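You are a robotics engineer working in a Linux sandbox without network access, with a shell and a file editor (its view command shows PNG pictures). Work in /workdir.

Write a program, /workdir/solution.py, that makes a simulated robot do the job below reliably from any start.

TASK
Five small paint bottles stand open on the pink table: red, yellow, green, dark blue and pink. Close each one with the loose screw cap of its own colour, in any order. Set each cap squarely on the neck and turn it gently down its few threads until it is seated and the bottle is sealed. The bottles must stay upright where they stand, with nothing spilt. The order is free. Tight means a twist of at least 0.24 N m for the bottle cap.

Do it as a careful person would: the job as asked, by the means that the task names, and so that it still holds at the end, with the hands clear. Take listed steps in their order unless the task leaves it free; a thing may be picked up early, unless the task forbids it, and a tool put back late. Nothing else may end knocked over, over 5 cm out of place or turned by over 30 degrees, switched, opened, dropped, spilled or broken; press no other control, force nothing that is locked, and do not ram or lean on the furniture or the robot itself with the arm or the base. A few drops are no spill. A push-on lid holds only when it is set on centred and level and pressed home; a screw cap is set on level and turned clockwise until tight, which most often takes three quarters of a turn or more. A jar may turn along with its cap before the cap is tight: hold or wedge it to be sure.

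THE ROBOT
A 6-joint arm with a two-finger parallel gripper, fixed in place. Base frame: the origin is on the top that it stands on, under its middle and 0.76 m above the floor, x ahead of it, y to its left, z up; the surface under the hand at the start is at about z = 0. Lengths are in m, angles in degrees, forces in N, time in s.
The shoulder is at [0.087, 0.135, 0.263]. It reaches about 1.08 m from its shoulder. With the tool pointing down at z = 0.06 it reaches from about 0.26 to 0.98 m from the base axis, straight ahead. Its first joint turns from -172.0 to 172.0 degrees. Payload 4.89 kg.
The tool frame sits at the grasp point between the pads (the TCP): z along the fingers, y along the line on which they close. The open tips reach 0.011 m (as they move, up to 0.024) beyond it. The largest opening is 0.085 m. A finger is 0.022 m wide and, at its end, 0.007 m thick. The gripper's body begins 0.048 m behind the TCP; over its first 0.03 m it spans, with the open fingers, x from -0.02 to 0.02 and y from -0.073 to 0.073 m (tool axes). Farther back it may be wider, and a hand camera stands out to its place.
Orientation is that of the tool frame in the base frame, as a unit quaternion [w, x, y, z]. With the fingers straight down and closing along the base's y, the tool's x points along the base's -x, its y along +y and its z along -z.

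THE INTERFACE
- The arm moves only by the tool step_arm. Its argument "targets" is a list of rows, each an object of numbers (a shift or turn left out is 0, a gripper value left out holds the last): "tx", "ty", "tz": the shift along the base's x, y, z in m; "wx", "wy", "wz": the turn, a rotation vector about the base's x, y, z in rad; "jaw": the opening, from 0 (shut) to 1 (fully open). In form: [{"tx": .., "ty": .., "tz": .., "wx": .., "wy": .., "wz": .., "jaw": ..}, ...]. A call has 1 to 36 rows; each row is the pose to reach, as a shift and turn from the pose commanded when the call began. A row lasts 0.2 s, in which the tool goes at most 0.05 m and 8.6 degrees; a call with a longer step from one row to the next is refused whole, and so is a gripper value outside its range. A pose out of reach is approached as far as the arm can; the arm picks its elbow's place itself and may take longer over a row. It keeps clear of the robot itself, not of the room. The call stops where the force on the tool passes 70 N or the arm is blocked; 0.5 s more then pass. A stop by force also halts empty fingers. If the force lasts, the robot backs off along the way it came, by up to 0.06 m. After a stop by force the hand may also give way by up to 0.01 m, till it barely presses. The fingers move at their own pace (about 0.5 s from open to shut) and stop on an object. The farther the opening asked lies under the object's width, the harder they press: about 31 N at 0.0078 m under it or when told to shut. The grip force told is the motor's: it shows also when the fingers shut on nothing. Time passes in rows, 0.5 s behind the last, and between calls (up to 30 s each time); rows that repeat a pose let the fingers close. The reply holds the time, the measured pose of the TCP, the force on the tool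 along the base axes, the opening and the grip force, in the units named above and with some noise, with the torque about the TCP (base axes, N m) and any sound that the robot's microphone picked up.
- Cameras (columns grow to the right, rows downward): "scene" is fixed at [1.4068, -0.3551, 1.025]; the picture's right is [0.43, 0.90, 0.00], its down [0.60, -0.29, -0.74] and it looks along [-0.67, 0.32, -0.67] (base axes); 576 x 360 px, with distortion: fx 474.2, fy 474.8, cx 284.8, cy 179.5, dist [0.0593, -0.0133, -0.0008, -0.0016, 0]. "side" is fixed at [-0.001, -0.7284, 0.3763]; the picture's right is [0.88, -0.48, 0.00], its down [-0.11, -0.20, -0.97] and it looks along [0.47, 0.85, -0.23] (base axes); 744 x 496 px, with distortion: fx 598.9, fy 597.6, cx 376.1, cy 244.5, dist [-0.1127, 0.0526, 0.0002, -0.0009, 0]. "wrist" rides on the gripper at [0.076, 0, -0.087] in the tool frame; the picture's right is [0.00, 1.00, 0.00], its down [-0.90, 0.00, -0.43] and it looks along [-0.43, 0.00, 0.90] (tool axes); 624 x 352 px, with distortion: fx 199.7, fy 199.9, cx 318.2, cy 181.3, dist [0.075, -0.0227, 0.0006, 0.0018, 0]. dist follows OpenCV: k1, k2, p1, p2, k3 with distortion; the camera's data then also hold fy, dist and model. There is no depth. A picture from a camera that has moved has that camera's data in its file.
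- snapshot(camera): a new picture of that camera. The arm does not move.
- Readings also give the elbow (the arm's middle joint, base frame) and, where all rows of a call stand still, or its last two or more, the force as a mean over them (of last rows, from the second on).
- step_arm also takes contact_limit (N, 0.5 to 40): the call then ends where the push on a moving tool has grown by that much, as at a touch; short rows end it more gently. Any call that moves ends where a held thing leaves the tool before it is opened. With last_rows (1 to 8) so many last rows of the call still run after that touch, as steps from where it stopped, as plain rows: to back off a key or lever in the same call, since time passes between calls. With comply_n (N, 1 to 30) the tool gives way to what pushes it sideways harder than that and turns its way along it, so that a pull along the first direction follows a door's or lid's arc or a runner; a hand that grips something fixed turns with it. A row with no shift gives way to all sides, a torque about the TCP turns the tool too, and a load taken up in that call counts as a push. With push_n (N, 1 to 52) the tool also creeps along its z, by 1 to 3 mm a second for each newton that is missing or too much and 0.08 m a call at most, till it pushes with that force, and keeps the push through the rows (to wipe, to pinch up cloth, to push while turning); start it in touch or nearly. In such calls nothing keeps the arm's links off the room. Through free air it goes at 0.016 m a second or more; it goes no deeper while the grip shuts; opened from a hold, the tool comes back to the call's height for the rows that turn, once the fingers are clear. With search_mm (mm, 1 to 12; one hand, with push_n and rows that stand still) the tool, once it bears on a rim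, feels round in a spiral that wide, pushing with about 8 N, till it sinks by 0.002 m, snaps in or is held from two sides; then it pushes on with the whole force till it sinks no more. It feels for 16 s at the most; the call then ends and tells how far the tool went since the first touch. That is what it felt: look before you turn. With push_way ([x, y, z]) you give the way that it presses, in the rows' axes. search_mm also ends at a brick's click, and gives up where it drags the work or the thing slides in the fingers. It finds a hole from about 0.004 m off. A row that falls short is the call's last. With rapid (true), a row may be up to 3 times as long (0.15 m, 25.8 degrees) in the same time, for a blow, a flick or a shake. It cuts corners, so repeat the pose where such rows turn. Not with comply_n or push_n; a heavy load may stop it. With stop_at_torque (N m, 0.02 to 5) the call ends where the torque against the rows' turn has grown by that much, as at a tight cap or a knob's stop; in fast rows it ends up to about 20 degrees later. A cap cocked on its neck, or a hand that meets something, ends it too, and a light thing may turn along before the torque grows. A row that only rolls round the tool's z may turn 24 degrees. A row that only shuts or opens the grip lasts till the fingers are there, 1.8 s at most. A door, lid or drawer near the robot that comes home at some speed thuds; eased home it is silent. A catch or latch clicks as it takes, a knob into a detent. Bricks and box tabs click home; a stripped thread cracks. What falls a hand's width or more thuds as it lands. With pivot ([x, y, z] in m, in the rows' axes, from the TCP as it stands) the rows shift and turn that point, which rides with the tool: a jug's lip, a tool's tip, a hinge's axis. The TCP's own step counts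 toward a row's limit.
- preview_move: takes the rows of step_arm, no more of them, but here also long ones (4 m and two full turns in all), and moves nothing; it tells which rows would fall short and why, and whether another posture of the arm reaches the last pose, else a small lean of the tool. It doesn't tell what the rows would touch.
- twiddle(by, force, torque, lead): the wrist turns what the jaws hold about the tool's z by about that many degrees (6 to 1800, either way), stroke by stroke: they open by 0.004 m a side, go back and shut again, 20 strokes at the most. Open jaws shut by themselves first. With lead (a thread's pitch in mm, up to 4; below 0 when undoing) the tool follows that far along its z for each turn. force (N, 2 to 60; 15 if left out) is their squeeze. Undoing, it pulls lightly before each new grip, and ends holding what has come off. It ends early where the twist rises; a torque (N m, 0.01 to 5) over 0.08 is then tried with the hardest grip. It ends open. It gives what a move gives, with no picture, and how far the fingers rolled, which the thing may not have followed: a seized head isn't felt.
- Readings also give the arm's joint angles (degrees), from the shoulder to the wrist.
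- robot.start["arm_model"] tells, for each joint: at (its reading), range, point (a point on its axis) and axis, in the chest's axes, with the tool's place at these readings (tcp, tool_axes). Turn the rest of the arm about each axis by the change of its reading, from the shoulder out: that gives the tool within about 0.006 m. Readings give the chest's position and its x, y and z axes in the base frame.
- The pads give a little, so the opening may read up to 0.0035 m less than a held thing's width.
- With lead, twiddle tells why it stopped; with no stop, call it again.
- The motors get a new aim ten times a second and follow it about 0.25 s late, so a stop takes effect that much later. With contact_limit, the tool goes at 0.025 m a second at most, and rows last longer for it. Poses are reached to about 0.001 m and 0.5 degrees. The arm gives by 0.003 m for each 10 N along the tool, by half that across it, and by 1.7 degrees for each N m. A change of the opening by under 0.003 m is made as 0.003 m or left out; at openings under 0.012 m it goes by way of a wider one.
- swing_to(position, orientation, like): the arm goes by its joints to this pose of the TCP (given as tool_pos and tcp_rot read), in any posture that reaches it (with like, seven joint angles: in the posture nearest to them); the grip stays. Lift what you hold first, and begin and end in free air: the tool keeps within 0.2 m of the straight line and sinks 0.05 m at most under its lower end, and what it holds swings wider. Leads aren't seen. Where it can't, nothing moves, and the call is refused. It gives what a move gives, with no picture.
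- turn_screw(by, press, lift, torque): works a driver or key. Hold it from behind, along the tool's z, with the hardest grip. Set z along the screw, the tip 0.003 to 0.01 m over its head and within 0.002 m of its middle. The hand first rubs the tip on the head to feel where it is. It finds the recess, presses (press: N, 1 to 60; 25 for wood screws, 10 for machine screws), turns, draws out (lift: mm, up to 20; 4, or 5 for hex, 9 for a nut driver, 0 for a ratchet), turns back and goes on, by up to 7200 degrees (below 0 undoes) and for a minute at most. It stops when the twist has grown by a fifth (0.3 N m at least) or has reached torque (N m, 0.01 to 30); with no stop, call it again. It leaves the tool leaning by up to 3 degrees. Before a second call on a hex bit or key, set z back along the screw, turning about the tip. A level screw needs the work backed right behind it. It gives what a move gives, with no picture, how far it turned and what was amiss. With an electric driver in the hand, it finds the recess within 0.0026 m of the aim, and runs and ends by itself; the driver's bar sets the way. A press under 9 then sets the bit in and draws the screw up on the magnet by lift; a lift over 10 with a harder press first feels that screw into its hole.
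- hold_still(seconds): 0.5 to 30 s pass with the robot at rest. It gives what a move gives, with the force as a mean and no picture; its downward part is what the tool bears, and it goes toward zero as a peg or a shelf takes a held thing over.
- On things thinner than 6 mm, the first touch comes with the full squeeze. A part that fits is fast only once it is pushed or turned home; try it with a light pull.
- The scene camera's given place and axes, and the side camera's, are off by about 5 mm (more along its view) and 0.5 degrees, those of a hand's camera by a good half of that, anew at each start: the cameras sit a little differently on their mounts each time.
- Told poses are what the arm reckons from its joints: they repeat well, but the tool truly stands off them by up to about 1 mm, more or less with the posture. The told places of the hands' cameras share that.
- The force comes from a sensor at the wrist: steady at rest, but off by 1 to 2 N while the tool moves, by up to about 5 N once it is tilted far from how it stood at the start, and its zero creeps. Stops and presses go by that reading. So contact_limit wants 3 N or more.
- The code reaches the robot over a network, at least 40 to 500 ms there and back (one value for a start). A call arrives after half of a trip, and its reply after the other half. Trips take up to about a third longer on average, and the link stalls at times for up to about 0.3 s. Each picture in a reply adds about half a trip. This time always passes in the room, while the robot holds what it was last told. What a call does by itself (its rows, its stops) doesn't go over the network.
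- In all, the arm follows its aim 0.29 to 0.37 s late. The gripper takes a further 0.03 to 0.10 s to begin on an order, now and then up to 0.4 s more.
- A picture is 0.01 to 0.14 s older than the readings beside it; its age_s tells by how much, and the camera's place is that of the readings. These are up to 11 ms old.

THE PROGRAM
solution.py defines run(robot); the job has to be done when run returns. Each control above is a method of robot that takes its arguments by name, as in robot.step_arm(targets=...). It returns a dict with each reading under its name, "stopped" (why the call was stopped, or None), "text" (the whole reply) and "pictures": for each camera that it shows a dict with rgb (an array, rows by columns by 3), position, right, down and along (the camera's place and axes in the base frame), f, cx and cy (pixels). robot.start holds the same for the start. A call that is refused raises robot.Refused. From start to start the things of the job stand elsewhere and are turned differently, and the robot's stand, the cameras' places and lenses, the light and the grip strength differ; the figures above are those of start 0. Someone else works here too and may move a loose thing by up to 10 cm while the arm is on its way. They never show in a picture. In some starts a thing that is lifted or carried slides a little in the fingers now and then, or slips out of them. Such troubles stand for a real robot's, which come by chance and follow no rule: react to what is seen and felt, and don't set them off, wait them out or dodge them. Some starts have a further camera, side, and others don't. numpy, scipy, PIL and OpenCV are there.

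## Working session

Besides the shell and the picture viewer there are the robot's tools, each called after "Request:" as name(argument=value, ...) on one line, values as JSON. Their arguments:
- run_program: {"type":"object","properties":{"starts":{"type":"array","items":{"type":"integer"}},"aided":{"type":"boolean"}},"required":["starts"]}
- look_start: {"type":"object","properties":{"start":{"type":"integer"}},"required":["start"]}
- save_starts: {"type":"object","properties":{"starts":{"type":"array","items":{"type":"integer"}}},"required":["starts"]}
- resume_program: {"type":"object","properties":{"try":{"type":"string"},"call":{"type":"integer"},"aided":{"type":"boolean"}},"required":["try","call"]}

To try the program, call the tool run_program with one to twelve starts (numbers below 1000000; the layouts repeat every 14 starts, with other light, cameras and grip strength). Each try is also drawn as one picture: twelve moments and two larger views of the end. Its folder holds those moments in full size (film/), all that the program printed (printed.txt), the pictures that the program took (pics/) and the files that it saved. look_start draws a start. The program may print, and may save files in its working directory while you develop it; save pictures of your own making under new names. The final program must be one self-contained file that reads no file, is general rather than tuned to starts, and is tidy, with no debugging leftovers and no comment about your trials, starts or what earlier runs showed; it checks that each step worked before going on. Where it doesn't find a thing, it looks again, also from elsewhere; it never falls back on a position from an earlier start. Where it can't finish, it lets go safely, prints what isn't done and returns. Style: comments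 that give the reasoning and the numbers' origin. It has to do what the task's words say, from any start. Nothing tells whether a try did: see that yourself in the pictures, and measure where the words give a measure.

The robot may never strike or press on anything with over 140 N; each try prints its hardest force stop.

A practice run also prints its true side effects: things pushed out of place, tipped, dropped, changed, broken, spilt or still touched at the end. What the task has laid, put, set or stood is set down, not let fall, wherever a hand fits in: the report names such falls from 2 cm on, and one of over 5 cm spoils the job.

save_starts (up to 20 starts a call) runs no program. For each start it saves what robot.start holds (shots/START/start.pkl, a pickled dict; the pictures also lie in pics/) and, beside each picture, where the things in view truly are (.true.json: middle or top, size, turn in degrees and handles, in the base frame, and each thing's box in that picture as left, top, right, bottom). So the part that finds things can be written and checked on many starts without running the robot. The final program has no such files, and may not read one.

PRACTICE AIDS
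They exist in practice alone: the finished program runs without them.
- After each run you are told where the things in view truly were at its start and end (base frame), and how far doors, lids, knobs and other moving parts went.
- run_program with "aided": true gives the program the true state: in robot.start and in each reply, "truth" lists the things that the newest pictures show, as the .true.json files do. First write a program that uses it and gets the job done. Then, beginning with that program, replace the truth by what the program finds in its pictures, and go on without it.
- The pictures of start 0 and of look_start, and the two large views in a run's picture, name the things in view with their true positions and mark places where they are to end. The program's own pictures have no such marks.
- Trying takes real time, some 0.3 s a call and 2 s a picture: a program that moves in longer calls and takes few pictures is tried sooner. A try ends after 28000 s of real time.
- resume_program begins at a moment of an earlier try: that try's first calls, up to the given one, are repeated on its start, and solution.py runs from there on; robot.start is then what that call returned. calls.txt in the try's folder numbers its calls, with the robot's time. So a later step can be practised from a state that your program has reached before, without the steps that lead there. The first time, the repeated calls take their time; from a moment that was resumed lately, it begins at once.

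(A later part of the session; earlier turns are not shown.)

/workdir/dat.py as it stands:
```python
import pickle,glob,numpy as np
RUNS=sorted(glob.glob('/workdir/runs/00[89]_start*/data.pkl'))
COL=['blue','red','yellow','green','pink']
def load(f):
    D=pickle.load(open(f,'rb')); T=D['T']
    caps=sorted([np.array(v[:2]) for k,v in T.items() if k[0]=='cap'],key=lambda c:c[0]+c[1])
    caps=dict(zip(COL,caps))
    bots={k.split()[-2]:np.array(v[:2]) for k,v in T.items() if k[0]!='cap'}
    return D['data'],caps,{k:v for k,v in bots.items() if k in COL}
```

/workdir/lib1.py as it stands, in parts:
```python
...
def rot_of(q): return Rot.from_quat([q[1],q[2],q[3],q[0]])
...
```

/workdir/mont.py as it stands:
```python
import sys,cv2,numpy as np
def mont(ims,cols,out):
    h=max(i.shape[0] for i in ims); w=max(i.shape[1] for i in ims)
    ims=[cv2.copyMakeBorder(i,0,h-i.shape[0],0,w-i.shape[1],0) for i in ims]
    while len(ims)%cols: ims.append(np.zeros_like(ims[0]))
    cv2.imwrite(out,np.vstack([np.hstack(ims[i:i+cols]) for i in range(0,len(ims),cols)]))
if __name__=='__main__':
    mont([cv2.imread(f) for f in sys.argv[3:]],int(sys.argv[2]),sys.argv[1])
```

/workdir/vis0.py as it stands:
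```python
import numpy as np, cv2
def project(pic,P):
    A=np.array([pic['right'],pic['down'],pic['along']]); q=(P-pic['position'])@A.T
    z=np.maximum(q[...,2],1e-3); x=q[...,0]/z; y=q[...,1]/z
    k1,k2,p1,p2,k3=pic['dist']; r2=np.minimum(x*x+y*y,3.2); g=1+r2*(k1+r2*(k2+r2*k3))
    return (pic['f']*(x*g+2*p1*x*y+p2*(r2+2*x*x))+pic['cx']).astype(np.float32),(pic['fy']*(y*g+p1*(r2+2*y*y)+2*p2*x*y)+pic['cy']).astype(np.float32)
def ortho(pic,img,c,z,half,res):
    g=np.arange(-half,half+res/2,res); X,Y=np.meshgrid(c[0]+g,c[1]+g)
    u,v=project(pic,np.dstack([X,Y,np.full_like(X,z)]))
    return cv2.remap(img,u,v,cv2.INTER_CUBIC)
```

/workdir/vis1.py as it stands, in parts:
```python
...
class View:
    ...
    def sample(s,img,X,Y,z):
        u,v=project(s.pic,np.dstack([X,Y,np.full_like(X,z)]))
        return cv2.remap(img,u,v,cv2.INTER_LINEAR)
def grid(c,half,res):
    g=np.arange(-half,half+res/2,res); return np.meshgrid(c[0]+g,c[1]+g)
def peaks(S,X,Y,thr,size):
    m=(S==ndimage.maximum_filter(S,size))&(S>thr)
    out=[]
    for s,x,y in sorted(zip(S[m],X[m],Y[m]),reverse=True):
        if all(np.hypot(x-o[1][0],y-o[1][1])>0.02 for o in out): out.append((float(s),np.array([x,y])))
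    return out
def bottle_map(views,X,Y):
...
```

View /tmp/a.png

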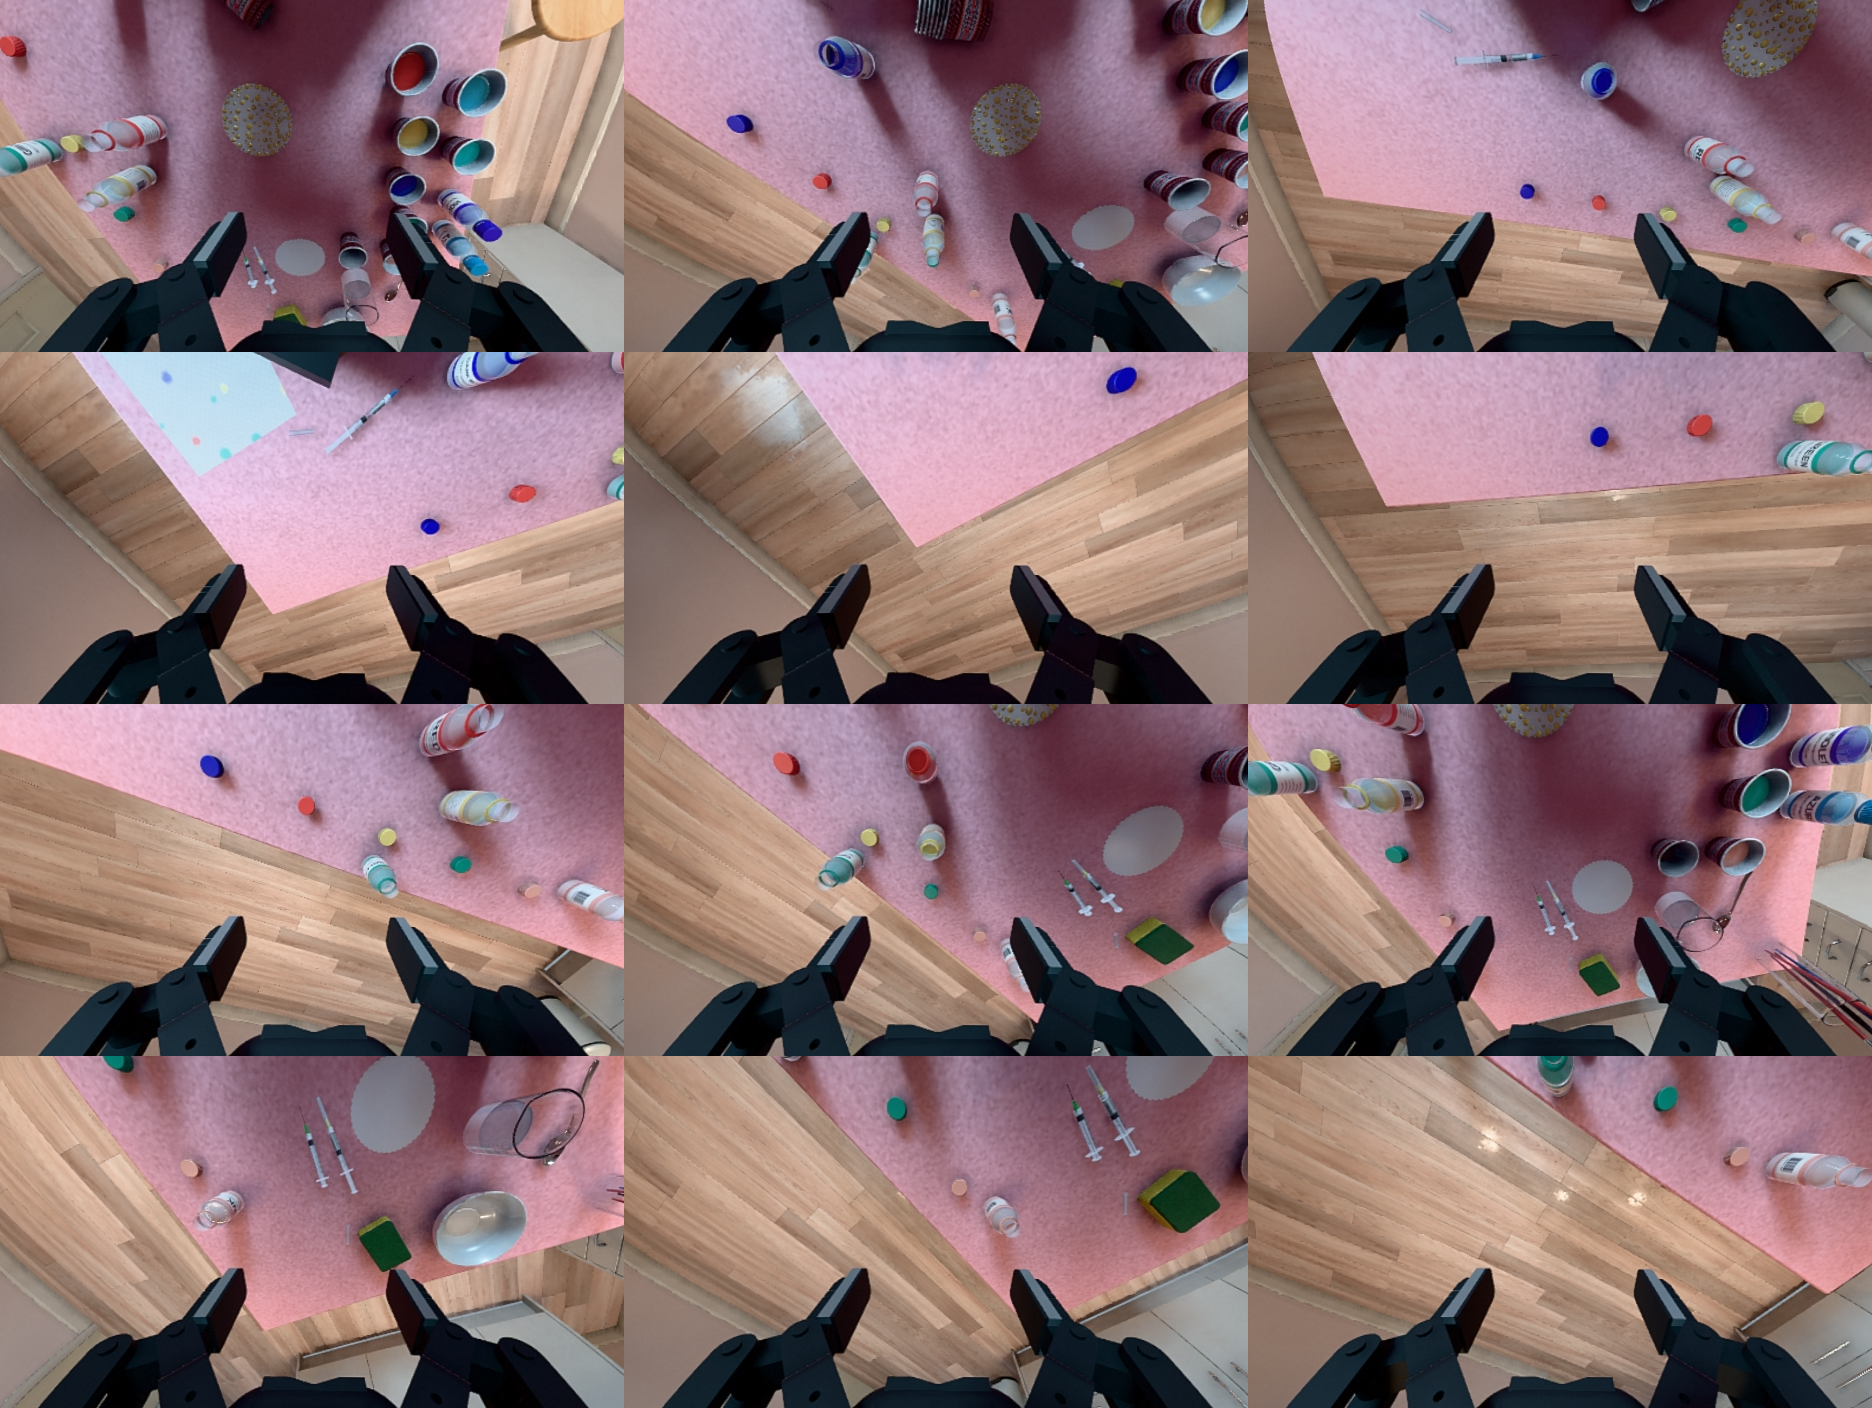

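View /tmp/b.png

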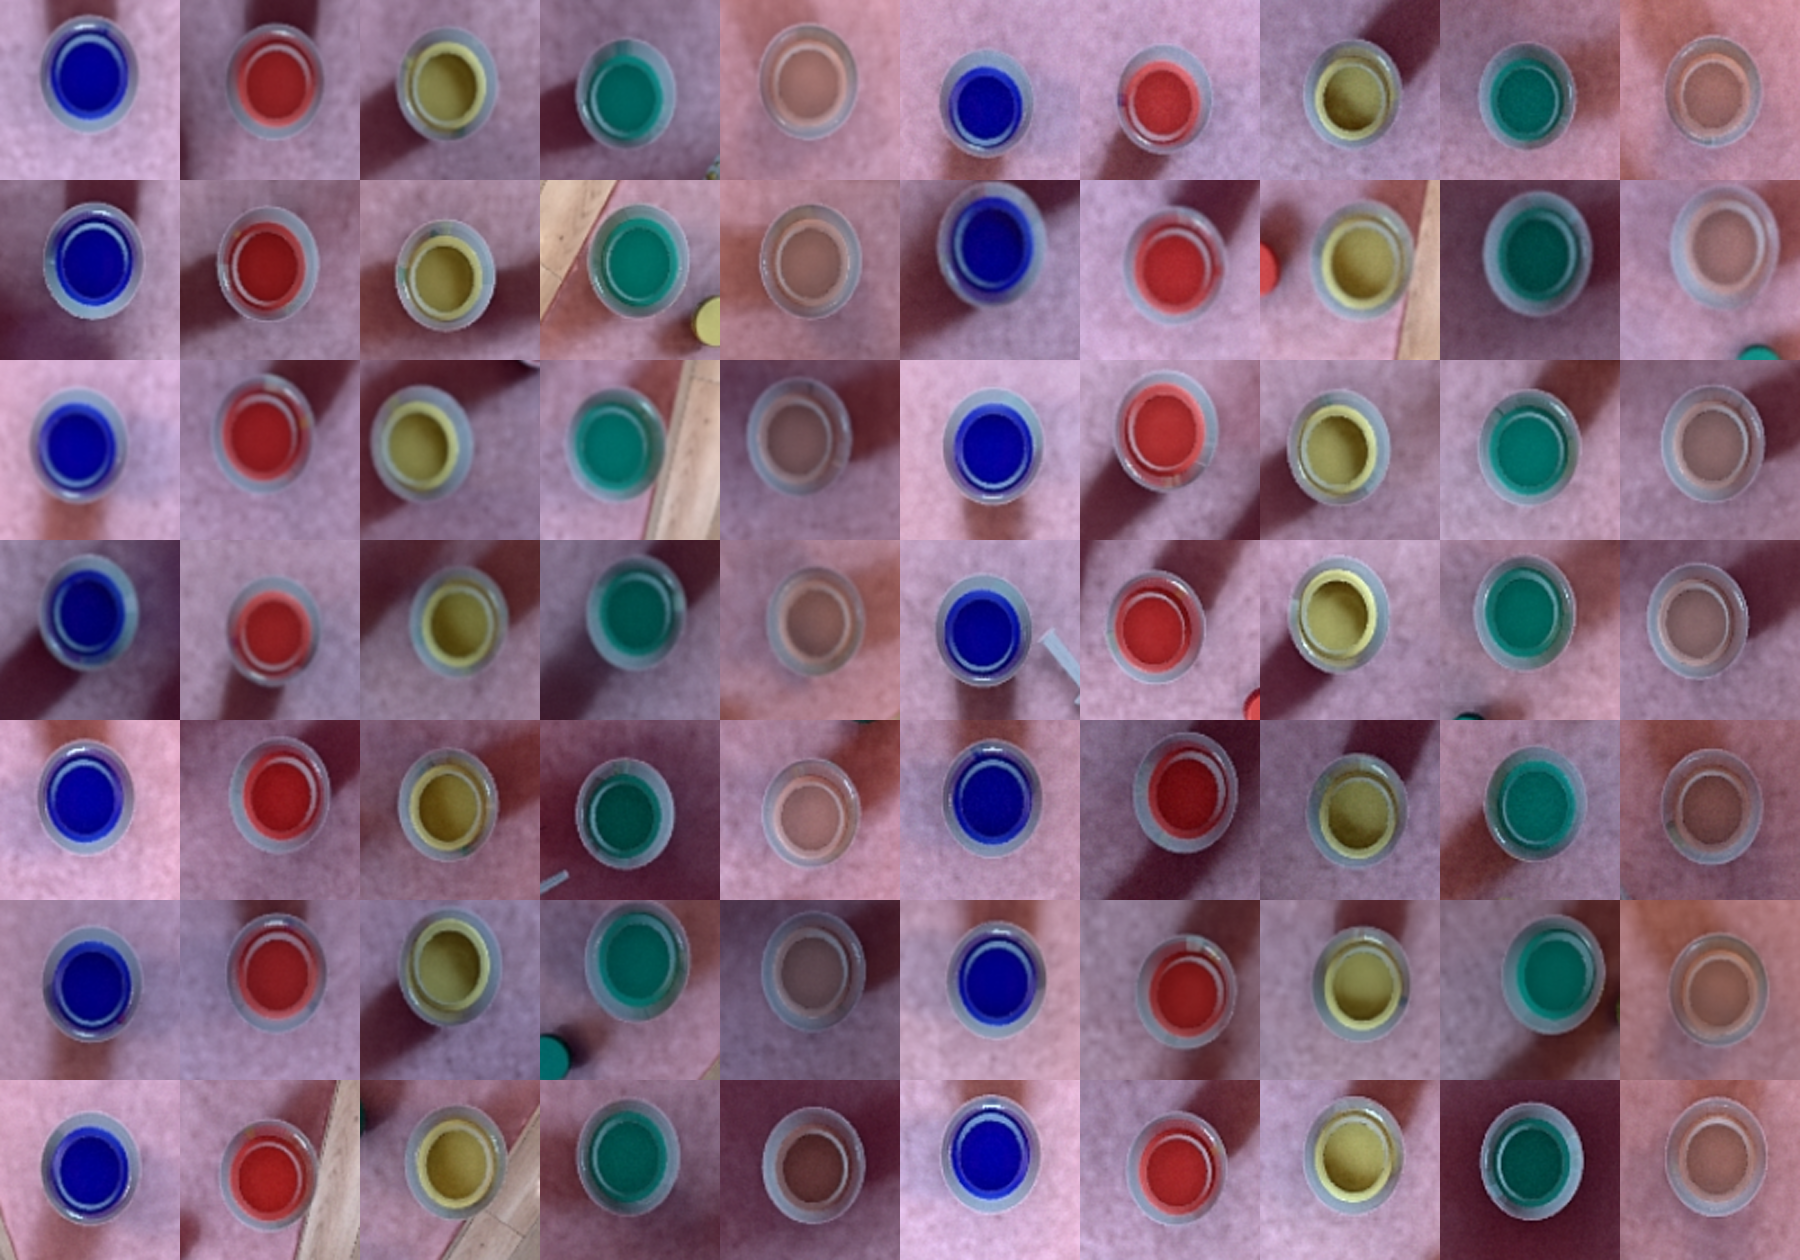

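```bash
cd /workdir; cat > vis2.py <<'E'
import numpy as np, cv2
from vis0 import project
def rectify(pic,img,c,z,half,res):
    n=int(round(half/res)); g=np.arange(-n,n+1)*res; X,Y=np.meshgrid(c[0]+g,c[1]+g)
    u,v=project(pic,np.dstack([X,Y,np.full_like(X,z)]))
    return cv2.remap(img,u,v,cv2.INTER_CUBIC,borderMode=cv2.BORDER_REPLICATE)
def edges(img,res,sig):
    img=cv2.GaussianBlur(img,(0,0),sig/res)
    gx=cv2.Sobel(img,-1,1,0)/(8e3*res); gy=cv2.Sobel(img,-1,0,1)/(8e3*res)
    a=(gx*gx-gy*gy).sum(2); b=2*(gx*gy).sum(2); m=np.sqrt((gx*gx+gy*gy).sum(2))
    k=1/((m+1e-4)*(m+0.08))
    return a*k,b*k
def ring(e,r,res,w):
    n=int((r+3*w)/res)+1; g=np.arange(-n,n+1)*res; x,y=np.meshgrid(g,g)
    k=np.exp(-0.5*((np.hypot(x,y)-r)/w)**2); k/=k.sum(); t=2*np.arctan2(y,x)
    return cv2.filter2D(e[0],-1,(k*np.cos(t)).astype('f'))+cv2.filter2D(e[1],-1,(k*np.sin(t)).astype('f'))
def circles(pic,c,rings,half,res=0.0005):
    img=np.sqrt(pic['rgb'].astype('f')); img/=np.median(img[:200])/2
    pad=0.026; n=int(round(pad/res)); S=0; cache={}
    for r,z in rings:
        if z not in cache: cache[z]=edges(rectify(pic,img,c,z,half+pad,res),res,0.0004)
        S=S+ring(cache[z],r,res,0.0005)[n:-n,n:-n]
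    S=S/len(rings)
    i,j=np.unravel_index(S[1:-1,1:-1].argmax(),(S.shape[0]-2,)*2); i+=1; j+=1
    sub=lambda a,b,c_: np.clip(0.5*(a-c_)/min(a-2*b+c_,-1e-9),-1,1)
    m=S.shape[0]//2
    return np.array(c)+res*np.array([j-m+sub(*S[i,j-1:j+2]),i-m+sub(*S[i-1:i+2,j])]),S[i,j]
E
cat > /tmp/p.py <<'E'
import sys; sys.path.insert(0,'/workdir')
from dat import *; from vis2 import *
np.set_printoptions(precision=2,suppress=True,linewidth=220)
rs=np.arange(0.007,0.0245,0.0005)
print(' '*14,rs*1e3)
for kind,z in (('bot',0.11),('bot',0.075),('cap',0.016)):
  P={k:[] for k in COL}
  for f in RUNS:
    D,caps,bots=load(f)
    for k in COL:
        c=(bots if kind=='bot' else caps)[k]
        for d in D:
            if d['tag'][0]=='top' and np.linalg.norm(d['tag'][3]-c)<0.003:
                p,s=circles(d['pic'],c,[(0.021,0.075),(0.0105,0.11)] if kind=='bot' else [(0.014,0.016)],0.012)
                img=np.sqrt(d['pic']['rgb'].astype('f')); img/=np.median(img[:200])/2
                e=edges(rectify(d['pic'],img,p,z,0.03,0.0005),0.0005,0.0004)
                P[k].append([ring(e,r,0.0005,0.0003)[60,60] for r in rs])
  for k in COL: print(kind,z,k[:3],np.mean(P[k],0))
E
python3 /tmp/p.py
```

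```text
               [ 7.   7.5  8.   8.5  9.   9.5 10.  10.5 11.  11.5 12.  12.5 13.  13.5 14.  14.5 15.  15.5 16.  16.5 17.  17.5 18.  18.5 19.  19.5 20.  20.5 21.  21.5 22.  22.5 23.  23.5 24. ]
bot 0.11 blu [ 0.22  0.29  0.41  0.52  0.63  0.72  0.76  0.78  0.74  0.7   0.7   0.72  0.7   0.64  0.59  0.53  0.52  0.54  0.53  0.48  0.37  0.26  0.16  0.09  0.04  0.02  0.01  0.01  0.01  0.01  0.01  0.01  0.   -0.   -0.  ]
bot 0.11 red [ 0.25  0.29  0.39  0.5   0.62  0.7   0.73  0.74  0.71  0.69  0.7   0.7   0.69  0.65  0.57  0.51  0.49  0.5   0.5   0.46  0.37  0.26  0.15  0.08  0.03  0.01 -0.   -0.01 -0.02 -0.03 -0.02 -0.02 -0.02 -0.01 -0.01]
bot 0.11 yel [ 0.08  0.13  0.22  0.37  0.57  0.71  0.72  0.73  0.72  0.65  0.63  0.67  0.65  0.56  0.48  0.45  0.48  0.54  0.57  0.52  0.4   0.26  0.15  0.09  0.05  0.04  0.03  0.02  0.02  0.01  0.   -0.   -0.    0.    0.  ]
bot 0.11 gre [0.15 0.24 0.36 0.5  0.62 0.69 0.72 0.72 0.71 0.71 0.73 0.73 0.7  0.64 0.57 0.54 0.56 0.59 0.61 0.57 0.49 0.36 0.24 0.14 0.09 0.06 0.05 0.04 0.03 0.02 0.01 0.01 0.01 0.01 0.01]
bot 0.11 pin [ 0.26  0.26  0.29  0.36  0.52  0.68  0.72  0.68  0.65  0.6   0.54  0.51  0.48  0.41  0.37  0.37  0.43  0.5   0.54  0.54  0.46  0.31  0.17  0.09  0.07  0.05  0.03  0.02  0.01  0.   -0.   -0.01 -0.01 -0.01 -0.01]
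bot 0.075 blu [0.04 0.07 0.1  0.14 0.19 0.26 0.35 0.45 0.54 0.62 0.68 0.7  0.71 0.7  0.69 0.69 0.67 0.66 0.64 0.63 0.6  0.55 0.52 0.5  0.5  0.53 0.56 0.56 0.5  0.4  0.26 0.15 0.08 0.04 0.03]
bot 0.075 red [0.13 0.15 0.16 0.16 0.16 0.19 0.25 0.37 0.51 0.64 0.72 0.74 0.7  0.65 0.62 0.65 0.69 0.69 0.67 0.63 0.57 0.5  0.45 0.44 0.47 0.5  0.56 0.58 0.54 0.41 0.23 0.1  0.05 0.03 0.01]
bot 0.075 yel [-0.03 -0.03 -0.02  0.    0.06  0.13  0.2   0.28  0.42  0.58  0.69  0.72  0.7   0.66  0.62  0.61  0.63  0.66  0.66  0.6   0.49  0.43  0.4   0.37  0.4   0.5   0.59  0.61  0.55  0.42  0.24  0.12  0.07  0.05  0.04]
bot 0.075 gre [0.05 0.04 0.04 0.04 0.07 0.14 0.23 0.36 0.5  0.62 0.69 0.71 0.68 0.65 0.64 0.67 0.71 0.72 0.69 0.62 0.53 0.48 0.46 0.49 0.54 0.59 0.64 0.67 0.63 0.51 0.35 0.21 0.13 0.08 0.06]
bot 0.075 pin [0.21 0.21 0.2  0.18 0.17 0.2  0.25 0.31 0.38 0.49 0.61 0.67 0.66 0.63 0.59 0.56 0.53 0.49 0.46 0.43 0.39 0.35 0.32 0.31 0.38 0.49 0.55 0.57 0.57 0.48 0.3  0.15 0.09 0.07 0.06]
cap 0.016 blu [ 0.   -0.01 -0.01  0.    0.01  0.05  0.14  0.27  0.44  0.63  0.77  0.84  0.87  0.87  0.83  0.74  0.57  0.36  0.17  0.04  0.01  0.03  0.06  0.08  0.1   0.11  0.12  0.12  0.1   0.08  0.05  0.03  0.02  0.02  0.02]
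cap 0.016 red [-0.   -0.    0.01  0.01  0.01  0.02  0.05  0.11  0.26  0.46  0.62  0.7   0.73  0.72  0.68  0.6   0.48  0.31  0.15  0.05  0.01 -0.    0.    0.02  0.05  0.07  0.07  0.07  0.06  0.05  0.05  0.05  0.03  0.01 -0.  ]
cap 0.016 yel [-0.   -0.   -0.    0.    0.    0.01  0.04  0.13  0.25  0.37  0.49  0.61  0.72  0.78  0.76  0.65  0.48  0.36  0.27  0.18  0.12  0.1   0.11  0.13  0.14  0.14  0.13  0.11  0.09  0.07  0.05  0.04  0.03  0.03  0.03]
cap 0.016 gre [0.01 0.01 0.01 0.   0.03 0.09 0.21 0.38 0.58 0.73 0.8  0.83 0.83 0.81 0.77 0.7  0.58 0.4  0.22 0.11 0.07 0.07 0.08 0.09 0.1  0.11 0.11 0.11 0.1  0.09 0.08 0.07 0.07 0.07 0.06]
cap 0.016 pin [0.   0.   0.   0.   0.01 0.02 0.04 0.1  0.19 0.27 0.37 0.5  0.64 0.7  0.63 0.44 0.24 0.14 0.11 0.11 0.12 0.13 0.14 0.15 0.15 0.15 0.14 0.14 0.13 0.12 0.1  0.09 0.07 0.06 0.05]
```

```bash
cd /workdir; cat > /tmp/p.py <<'E'
import sys; sys.path.insert(0,'/workdir')
from dat import *; from vis2 import *; import vis2
from lib1 import rot_of
np.set_printoptions(precision=2,suppress=True,linewidth=220)
DATA=[load(f) for f in RUNS]
def ev(kind,rings,verbose=False):
  E=[];H=[];SC=[]
  for f,(D,caps,bots) in zip(RUNS,DATA):
    hs=[];es=[]
    for k in COL:
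        c=(bots if kind=='bot' else caps)[k]; ps=[]
        for d in D:
            if d['tag'][0]=='top' and np.linalg.norm(d['tag'][3]-c)<0.003:
                p,s=circles(d['pic'],c,rings,0.012); ps.append((p,rot_of(d['q']).as_matrix()[:2,:2],d['roll'])); SC.append(s)
        if len(ps)==2 and abs(abs(ps[0][2]-ps[1][2])-180)<5:
            es.append((ps[0][0]+ps[1][0])/2-c); hs.append(ps[0][1].T@(ps[0][0]-ps[1][0])/2)
    hs=np.array(hs)*1e3; es=np.array(es)*1e3
    if verbose: print(f.split('/')[-2],'off',hs.mean(0),'sd',hs.std(0),'err',es.ravel())
    E+=list(es); H+=list(hs-hs.mean(0))
  print(kind,rings,'err sd',np.std(E,0),'mean',np.mean(E,0),'half sd',np.std(H,0),'max',np.abs(H).max(),'score min',min(SC))
def mk(k0):
    def edges(img,res,sig):
        img=cv2.GaussianBlur(img,(0,0),sig/res)
        gx=cv2.Sobel(img,-1,1,0)/(8e3*res); gy=cv2.Sobel(img,-1,0,1)/(8e3*res)
        a=(gx*gx-gy*gy).sum(2); b=2*(gx*gy).sum(2); m=np.sqrt((gx*gx+gy*gy).sum(2))
        k=1/((m+1e-4)*(m+k0))
        return a*k,b*k
    return edges
for k0 in (0.08,0.3):
    vis2.edges=mk(k0); print(k0)
    ev('bot',[(0.0208,0.075),(0.01,0.11)],k0==0.3)
    ev('bot',[(0.0208,0.075)])
    ev('bot',[(0.0208,0.075),(0.0208,0.075),(0.01,0.11),(0.0125,0.11)])
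    ev('cap',[(0.0135,0.016)],k0==0.3)
    ev('cap',[(0.0138,0.016)])
E
python3 /tmp/p.py
```

```text
0.08
bot [(0.0208, 0.075), (0.01, 0.11)] err sd [0.86 0.94] mean [ 0.21 -0.05] half sd [0.3  0.33] max 0.8692017095619553 score min 0.500168
bot [(0.0208, 0.075)] err sd [0.89 0.99] mean [ 0.36 -0.07] half sd [0.4  0.37] max 1.831074830087624 score min 0.3644932
bot [(0.0208, 0.075), (0.0208, 0.075), (0.01, 0.11), (0.0125, 0.11)] err sd [0.85 0.91] mean [ 0.32 -0.06] half sd [0.31 0.38] max 1.0215322535151832 score min 0.45067233
cap [(0.0135, 0.016)] err sd [0.88 0.98] mean [ 0.19 -0.07] half sd [0.27 0.28] max 0.9013088257741182 score min 0.55562115
cap [(0.0138, 0.016)] err sd [0.87 0.98] mean [ 0.18 -0.06] half sd [0.27 0.29] max 0.9065526197830813 score min 0.5593711
0.3
008_start1 off [1.37 0.69] sd [0.12 0.24] err [ 1.81 -0.09  0.55 -0.19  1.68 -0.04  1.62  0.21]
008_start13 off [-4.13 -1.35] sd [0.53 0.59] err [-0.54  2.49 -0.07  1.49  0.19  1.4  -0.08 -0.03]
009_start28 off [ 1.12 -0.68] sd [0.18 0.21] err [ 1.83  0.11  1.52  0.18  0.95  0.09  0.98 -0.1   1.47  0.03]
009_start30 off [3.04 2.07] sd [0.3  0.49] err [-0.65 -1.44 -1.15 -1.66 -0.16 -1.24 -0.99 -1.36 -0.69 -1.12]
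009_start31 off [ 2.23 -4.21] sd [0.63 0.32] err [-0.58 -1.28 -0.03 -0.19 -0.4  -1.45 -1.18 -1.2  -0.43 -0.75]
009_start32 off [1.8  0.46] sd [0.19 0.27] err [ 0.13  0.13  0.12 -0.84  0.   -0.67 -0.1  -1.12  0.88 -1.39]
009_start33 off [0.16 1.38] sd [0.27 0.31] err [ 1.25 -1.12 -0.02  1.43  1.62  0.77  0.78 -0.32  0.95 -0.03]
009_start34 off [ 1.11 -3.49] sd [0.49 0.35] err [-0.97  0.19 -0.51  0.82 -1.57  0.2  -1.63 -0.19]
009_start35 off [-0.56 -2.34] sd [0.34 0.23] err [1.53 0.41 0.49 0.54 0.42 0.97 0.41 0.88 0.58 0.45]
009_start36 off [ 0.51 -0.34] sd [0.14 0.17] err [ 0.3   0.24  0.66 -0.22  0.14  1.21  0.66  0.57]
009_start37 off [3.43 0.66] sd [0.19 0.55] err [1.57 0.09 1.12 0.06 1.88 0.67 0.77 0.5  1.19 0.65]
009_start38 off [0.35 1.91] sd [0.15 0.21] err [ 0.    0.81  0.24  0.63 -0.53  0.3  -0.32  0.22]
009_start39 off [0.84 0.37] sd [0.22 0.12] err [-0.25 -1.68 -0.32 -1.93 -0.15 -1.32  0.39 -1.71  0.68 -1.05]
009_start40 off [ 1.75 -0.52] sd [0.25 0.29] err [-0.37  1.13 -0.51  1.07 -0.55  1.05 -0.49  0.97]
bot [(0.0208, 0.075), (0.01, 0.11)] err sd [0.87 0.95] mean [ 0.25 -0.04] half sd [0.32 0.34] max 0.887634757982247 score min 0.27265903
bot [(0.0208, 0.075)] err sd [0.89 1.  ] mean [0.4  0.05] half sd [0.39 0.38] max 1.6844355731659628 score min 0.18529354
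bot [(0.0208, 0.075), (0.0208, 0.075), (0.01, 0.11), (0.0125, 0.11)] err sd [0.86 0.91] mean [ 0.36 -0.02] half sd [0.31 0.39] max 1.0746411259774369 score min 0.23808888
008_start1 off [1.74 0.28] sd [0.05 0.26] err [ 1.67 -0.25  1.8  -0.11  1.18  0.09  1.96  0.27  1.12  0.39]
008_start13 off [-3.83 -1.13] sd [0.14 0.52] err [ 0.21  1.52  0.54  1.24 -1.22  1.02 -0.42  0.97 -1.06  0.66]
009_start28 off [ 1.5 -0.8] sd [0.16 0.2 ] err [ 1.71 -0.52  1.83 -0.25  1.19 -0.22  1.99  0.17  1.   -0.04]
009_start30 off [3.12 2.98] sd [0.32 0.28] err [-0.26 -1.38 -0.67 -1.14 -1.57 -1.08 -0.04 -0.81 -1.31 -0.59]
009_start31 off [ 2.74 -4.62] sd [0.64 0.37] err [-0.25 -1.24 -0.01 -0.88 -0.88 -0.92 -0.05 -0.68 -1.09 -0.92]
009_start32 off [1.88 0.12] sd [0.07 0.23] err [ 0.19 -1.    0.15 -1.5   0.01 -1.65  0.93 -1.36  0.15 -1.63]
009_start33 off [0.7 1.3] sd [0.25 0.14] err [0.7  0.65 0.99 0.57 0.25 0.4  0.76 1.01 0.35 0.93]
009_start34 off [ 1.55 -3.95] sd [0.45 0.19] err [-0.52  0.17 -0.68  0.53 -1.2   0.62 -0.82  0.68 -1.58  0.28]
009_start35 off [ 0.31 -2.4 ] sd [0.41 0.15] err [ 1.15 -0.05  1.45  0.49  0.33  0.8   0.63  0.96 -0.19  0.92]
009_start36 off [ 0.86 -0.62] sd [0.1  0.13] err [0.44 0.61 0.89 0.52 0.09 0.44 0.85 0.53 0.01 0.26]
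009_start37 off [3.98 0.77] sd [0.11 0.52] err [1.35 0.   1.58 0.29 0.82 0.38 1.74 0.79 0.87 0.75]
009_start38 off [-0.39  2.19] sd [0.14 0.14] err [-0.23  0.9  -0.08  0.92 -0.91  0.84  0.32  0.99 -0.53  0.64]
009_start39 off [0.71 0.36] sd [0.03 0.06] err [ 0.36 -2.47  0.59 -2.25  0.1  -2.31  1.03 -2.05  0.23 -2.42]
009_start40 off [ 1.94 -0.28] sd [0.09 0.25] err [-0.37  0.08  0.14  0.33 -0.67  0.33  0.12  0.47 -0.63  0.44]
cap [(0.0135, 0.016)] err sd [0.9  0.98] mean [ 0.26 -0.05] half sd [0.27 0.28] max 0.9154708829677187 score min 0.30874532
cap [(0.0138, 0.016)] err sd [0.89 0.98] mean [ 0.26 -0.05] half sd [0.28 0.29] max 0.9355321624518864 score min 0.30375832
```

```bash
cd /workdir; cat > vis3.py <<'E'
import numpy as np, cv2
from scipy import ndimage
from vis0 import project
from vis1 import View, peaks
def edges(img,res,sig):
    img=cv2.GaussianBlur(img,(0,0),sig/res)
    gx=cv2.Sobel(img,-1,1,0)/(8e3*res); gy=cv2.Sobel(img,-1,0,1)/(8e3*res)
    a=(gx*gx-gy*gy).sum(2); b=2*(gx*gy).sum(2); m=np.sqrt((gx*gx+gy*gy).sum(2))
    k=1/((m+1e-4)*(m+K0))
    return a*k,b*k
K0=0.05
def ring(e,r,res,w):
    n=int((r+3*w)/res)+1; g=np.arange(-n,n+1)*res; x,y=np.meshgrid(g,g)
    k=np.exp(-0.5*((np.hypot(x,y)-r)/w)**2); k/=k.sum(); t=2*np.arctan2(y,x)
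    return cv2.filter2D(e[0],-1,(k*np.cos(t)).astype('f'))+cv2.filter2D(e[1],-1,(k*np.sin(t)).astype('f'))
def ringmaps(w,X,Y,rings,res):
    img=np.sqrt(w.pic['rgb'].astype('f')); img/=np.median(img[:200])/2
    out=[]
    for r,z in rings:
        u,v=project(w.pic,np.dstack([X,Y,np.full_like(X,z)]))
        I=cv2.remap(img,u,v,cv2.INTER_CUBIC,borderMode=cv2.BORDER_REPLICATE)
        f=cv2.remap(w.free,u,v,cv2.INTER_NEAREST)
        e=edges(I,res,0.0006)
        out.append((ring((e[0]*f,e[1]*f),r,res,0.0007),f))
    return out
E
cat > /tmp/v2.py <<'E'
import sys,time; sys.path.insert(0,'/workdir')
from dat import *; from mont import mont; from vis1 import *; from vis3 import *
np.set_printoptions(precision=2,suppress=True,linewidth=200)
ims=[]
res=0.0015
def rep(p,tr):
    s=''
    for k,c in tr.items():
        b=max([q for q in p if np.linalg.norm(q[1]-c)<0.02] or [(0,c)],key=lambda q:q[0]); s+=' %s %.2f/%d'%(k[0],b[0],1e3*np.linalg.norm(b[1]-c))
    fs=[q for q in p if min(np.linalg.norm(q[1]-c) for c in tr.values())>0.02 and q[1][1]<0.4][:3]
    return s+' | '+' '.join('%.2f%s'%q for q in fs)
for f in RUNS:
    D,caps,bots=load(f); t=time.time()
    V=[View(d['pic']) for d in D if d['tag'][0]=='survey']
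    X,Y=grid((0.55,-0.05),0.55,res)
    nb=0;db=0;nc=0;dc=0
    for w in V:
        M=ringmaps(w,X,Y,[(0.0105,0.11),(0.0135,0.096),(0.0205,0.075),(0.0135,0.016)],res)
        d=np.hypot(X-w.C[0],Y-w.C[1])
        k=np.clip((1.1-d/(w.C[2]-0.1))/0.8,0,1)*M[0][1]
        s=cv2.dilate((M[0][0]+M[1][0]+M[2][0])/3,np.ones((5,5)))
        nb=nb+k*s; db=db+k
        k=np.clip((1.1-d/w.C[2])/0.8,0,1)*M[3][1]
        nc=nc+k*cv2.dilate(M[3][0],np.ones((5,5))); dc=dc+k
    B=cv2.GaussianBlur(nb/(db+0.2),(0,0),1.5); C=cv2.GaussianBlur(nc/(dc+0.2),(0,0),1.5)
    X1,Y1=grid((0.55,-0.05),0.55,0.005)
    B1=cv2.resize(bottle_map(V,X1,Y1),X.shape[::-1])
    print(f.split('/')[-2][9:],'%.1fs'%(time.time()-t),'B',rep(peaks(B,X,Y,0.1,9),bots))
    print('       B2',rep(peaks(np.sqrt(np.clip(B,0,1)*np.clip(B1,0,1)),X,Y,0.1,9),bots))
    print('        C',rep(peaks(C,X,Y,0.1,9),caps))
    if len(ims)<6: ims+=[cv2.resize((np.clip(M*1.5,0,1)*255).astype('uint8'),(500,500)) for M in (B,C)]
mont(ims,3,'/tmp/a.png')
E
python3 /tmp/v2.py
```

```text
1 18.9s B  g 0.42/1 r 0.37/1 y 0.35/0 b 0.38/2 p 0.00/0 | 0.32[0.2  0.21] 0.29[0.24 0.27] 0.27[0.16 0.3 ]
       B2  g 0.56/0 r 0.50/4 y 0.55/0 b 0.50/3 p 0.00/0 | 0.35[0.19 0.21] 0.35[0.24 0.28] 0.33[0.24 0.2 ]
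        C  b 0.70/2 r 0.57/2 y 0.58/2 g 0.67/1 p 0.44/2 | 0.48[0.22 0.3 ] 0.34[0.17 0.23] 0.33[0.47 0.01]
13 21.5s B  g 0.32/1 r 0.28/0 y 0.35/3 b 0.42/2 p 0.17/1 | 0.37[0.25 0.22] 0.25[0.3  0.27] 0.25[0.22 0.3 ]
       B2  g 0.47/0 r 0.40/0 y 0.52/3 b 0.53/1 p 0.31/1 | 0.35[0.25 0.22] 0.29[0.3  0.28] 0.28[0.21 0.31]
        C  b 0.64/0 r 0.50/1 y 0.53/0 g 0.61/0 p 0.40/0 | 0.30[0.37 0.36] 0.29[0.25 0.24] 0.29[ 0.28 -0.06]
28 18.6s B  g 0.33/3 r 0.42/0 y 0.35/1 b 0.52/0 p 0.28/1 | 0.31[0.22 0.24] 0.26[0.19 0.33] 0.25[0.51 0.37]
       B2  g 0.45/3 r 0.54/0 y 0.49/2 b 0.53/4 p 0.43/3 | 0.40[0.22 0.24] 0.28[0.27 0.31] 0.24[ 0.64 -0.17]
        C  b 0.72/2 r 0.58/1 y 0.57/3 g 0.66/2 p 0.52/1 | 0.38[0.21 0.27] 0.35[ 0.51 -0.04] 0.35[ 0.32 -0.11]
30 18.9s B  g 0.31/6 r 0.38/4 y 0.20/4 b 0.42/6 p 0.30/4 | 0.37[0.24 0.22] 0.28[0.22 0.29] 0.25[0.54 0.35]
       B2  g 0.42/6 r 0.49/6 y 0.37/4 b 0.53/7 p 0.39/6 | 0.34[0.25 0.22] 0.32[ 0.28 -0.04] 0.32[0.29 0.27]
        C  b 0.64/3 r 0.50/4 y 0.48/4 g 0.60/5 p 0.36/3 | 0.32[0.19 0.33] 0.31[ 0.46 -0.19] 0.31[ 0.74 -0.  ]
31 19.3s B  g 0.31/7 r 0.34/8 y 0.36/7 b 0.46/7 p 0.22/7 | 0.35[0.24 0.27] 0.32[0.2  0.21] 0.26[0.16 0.3 ]
       B2  g 0.43/8 r 0.46/6 y 0.51/8 b 0.55/10 p 0.40/9 | 0.36[0.19 0.2 ] 0.36[0.24 0.27] 0.31[0.64 0.09]
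        C  b 0.68/9 r 0.54/8 y 0.56/9 g 0.65/8 p 0.44/8 | 0.47[0.22 0.3 ] 0.38[0.2 0.4] 0.38[ 0.21 -0.47]
32 17.5s B  g 0.43/2 r 0.40/1 y 0.38/2 b 0.55/1 p 0.28/2 | 0.33[0.22 0.18] 0.32[0.27 0.24] 0.30[0.19 0.27]
       B2  g 0.54/2 r 0.53/1 y 0.57/2 b 0.56/3 p 0.48/2 | 0.39[0.22 0.18] 0.34[0.18 0.27] 0.32[0.27 0.25]
        C  b 0.72/2 r 0.55/1 y 0.48/1 g 0.66/2 p 0.46/2 | 0.36[0.24 0.36] 0.35[ 0.11 -0.45] 0.34[0.21 0.2 ]
33 17.0s B  g 0.42/3 r 0.36/4 y 0.29/3 b 0.47/3 p 0.22/3 | 0.33[0.24 0.27] 0.31[0.2  0.22] 0.25[0.16 0.3 ]
       B2  g 0.57/3 r 0.45/5 y 0.43/2 b 0.54/2 p 0.35/3 | 0.35[0.19 0.21] 0.33[0.24 0.28] 0.32[0.24 0.2 ]
        C  b 0.61/4 r 0.49/4 y 0.53/4 g 0.56/3 p 0.42/4 | 0.46[0.22 0.3 ] 0.34[0.31 0.36] 0.33[0.14 0.34]
34 17.7s B  g 0.48/5 r 0.43/5 y 0.35/4 b 0.50/5 p 0.36/5 | 0.32[0.2  0.21] 0.32[0.24 0.27] 0.26[0.16 0.3 ]
       B2  g 0.56/5 r 0.51/5 y 0.53/6 b 0.58/5 p 0.53/6 | 0.34[0.24 0.27] 0.34[0.19 0.21] 0.33[0.24 0.19]
        C  b 0.72/6 r 0.58/6 y 0.57/6 g 0.68/6 p 0.49/5 | 0.42[0.22 0.3 ] 0.38[ 0.13 -0.38] 0.34[0.17 0.23]
35 19.7s B  g 0.42/2 r 0.43/3 y 0.30/1 b 0.45/2 p 0.27/2 | 0.32[0.24 0.27] 0.31[0.19 0.21] 0.26[0.16 0.3 ]
       B2  g 0.43/2 r 0.54/3 y 0.48/3 b 0.54/3 p 0.37/3 | 0.34[0.19 0.21] 0.29[0.24 0.19] 0.28[0.23 0.28]
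        C  b 0.69/3 r 0.57/1 y 0.60/2 g 0.60/1 p 0.47/2 | 0.42[0.22 0.3 ] 0.36[0.47 0.01] 0.33[ 0.2  -0.42]
36 20.5s B  g 0.44/1 r 0.45/1 y 0.35/1 b 0.49/0 p 0.26/2 | 0.29[0.24 0.27] 0.28[0.19 0.22] 0.26[0.16 0.3 ]
       B2  g 0.53/0 r 0.57/1 y 0.52/1 b 0.58/3 p 0.44/1 | 0.36[0.19 0.21] 0.33[0.84 0.28] 0.30[0.25 0.2 ]
        C  b 0.71/1 r 0.60/1 y 0.59/2 g 0.67/2 p 0.47/2 | 0.47[0.22 0.3 ] 0.31[0.31 0.36] 0.30[0.91 0.3 ]
37 18.8s B  g 0.48/4 r 0.29/7 y 0.38/3 b 0.46/4 p 0.31/3 | 0.33[0.23 0.27] 0.30[0.19 0.21] 0.27[0.15 0.3 ]
       B2  g 0.55/4 r 0.37/7 y 0.55/2 b 0.52/4 p 0.49/3 | 0.33[0.18 0.21] 0.31[0.24 0.19] 0.31[0.23 0.28]
        C  b 0.71/4 r 0.59/3 y 0.61/4 g 0.68/4 p 0.50/4 | 0.47[0.21 0.3 ] 0.37[ 0.22 -0.49] 0.34[0.13 0.34]
38 18.4s B  g 0.48/4 r 0.39/2 y 0.33/2 b 0.48/3 p 0.23/2 | 0.32[0.24 0.27] 0.32[0.2  0.22] 0.28[0.16 0.3 ]
       B2  g 0.55/4 r 0.49/2 y 0.49/0 b 0.58/2 p 0.37/1 | 0.35[0.19 0.22] 0.32[0.24 0.2 ] 0.29[0.24 0.28]
        C  b 0.70/2 r 0.59/2 y 0.63/2 g 0.68/2 p 0.47/2 | 0.47[0.21 0.31] 0.32[0.17 0.24] 0.32[0.31 0.36]
39 17.1s B  g 0.46/1 r 0.30/1 y 0.32/1 b 0.48/1 p 0.34/0 | 0.32[0.22 0.24] 0.26[0.27 0.3 ] 0.25[0.19 0.33]
       B2  g 0.56/3 r 0.35/3 y 0.45/3 b 0.48/3 p 0.38/4 | 0.41[0.22 0.25] 0.26[0.27 0.31] 0.24[ 0.28 -0.02]
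        C  b 0.73/1 r 0.61/1 y 0.53/2 g 0.65/1 p 0.48/2 | 0.34[0.21 0.27] 0.32[0.18 0.37] 0.27[0.15 0.39]
40 18.7s B  g 0.50/3 r 0.43/2 y 0.41/3 b 0.46/4 p 0.18/3 | 0.32[0.22 0.25] 0.24[0.18 0.33] 0.23[ 0.74 -0.  ]
       B2  g 0.46/6 r 0.56/2 y 0.55/4 b 0.58/2 p 0.36/4 | 0.41[0.22 0.24] 0.29[0.89 0.29] 0.25[0.22 0.34]
        C  b 0.72/2 r 0.64/1 y 0.54/4 g 0.67/3 p 0.48/3 | 0.36[0.21 0.27] 0.35[0.53 0.21] 0.32[0.18 0.37]
```

```bash
cd /workdir; cat > /tmp/m.py <<'E'
import sys; sys.path.insert(0,'/workdir')
from dat import *; from vis0 import *; from vis1 import *
from mont import mont
import cv2
ims=[]
for f in (RUNS[0],RUNS[2]):
    D,caps,bots=load(f)
    X,Y=grid((0.55,-0.0),0.6,0.0015)
    best=np.full(X.shape,9.); out=np.zeros(X.shape+(3,),'uint8')
    for d in D:
        if d['tag'][0]!='survey': continue
        w=View(d['pic']); dd=np.hypot(X-w.C[0],Y-w.C[1]); fr=w.sample(w.free,X,Y,0)>0.99
        m=fr&(dd<best); out[m]=w.sample(d['pic']['rgb'],X,Y,0)[m]; best[m]=dd[m]
    out=np.ascontiguousarray(out[:,:,::-1])
    px=lambda c:(int((c[0]-X[0,0])/0.0015),int((c[1]-Y[0,0])/0.0015))
    for g in RUNS:
        _,c2,b2=load(g)
        for c in b2.values(): cv2.circle(out,px(c),4,(0,0,0),1)
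        for c in c2.values(): cv2.circle(out,px(c),2,(255,255,255),-1)
    for d in D:
        if d['tag'][0]=='survey': cv2.drawMarker(out,px(d['pic']['position']),(0,255,255))
    ims.append(out[::-1]); print(bots)
mont(ims,2,'/tmp/a.png')
E
python3 /tmp/m.py
```

```text
{'green': array([0.479, 0.008]), 'red': array([ 0.325, -0.199]), 'yellow': array([ 0.492, -0.089]), 'blue': array([ 0.246, -0.355]), 'pink': array([0.933, 0.18 ])}
{'green': array([ 0.665, -0.165]), 'red': array([ 0.516, -0.028]), 'yellow': array([ 0.619, -0.016]), 'blue': array([ 0.317, -0.125]), 'pink': array([0.868, 0.156])}
```

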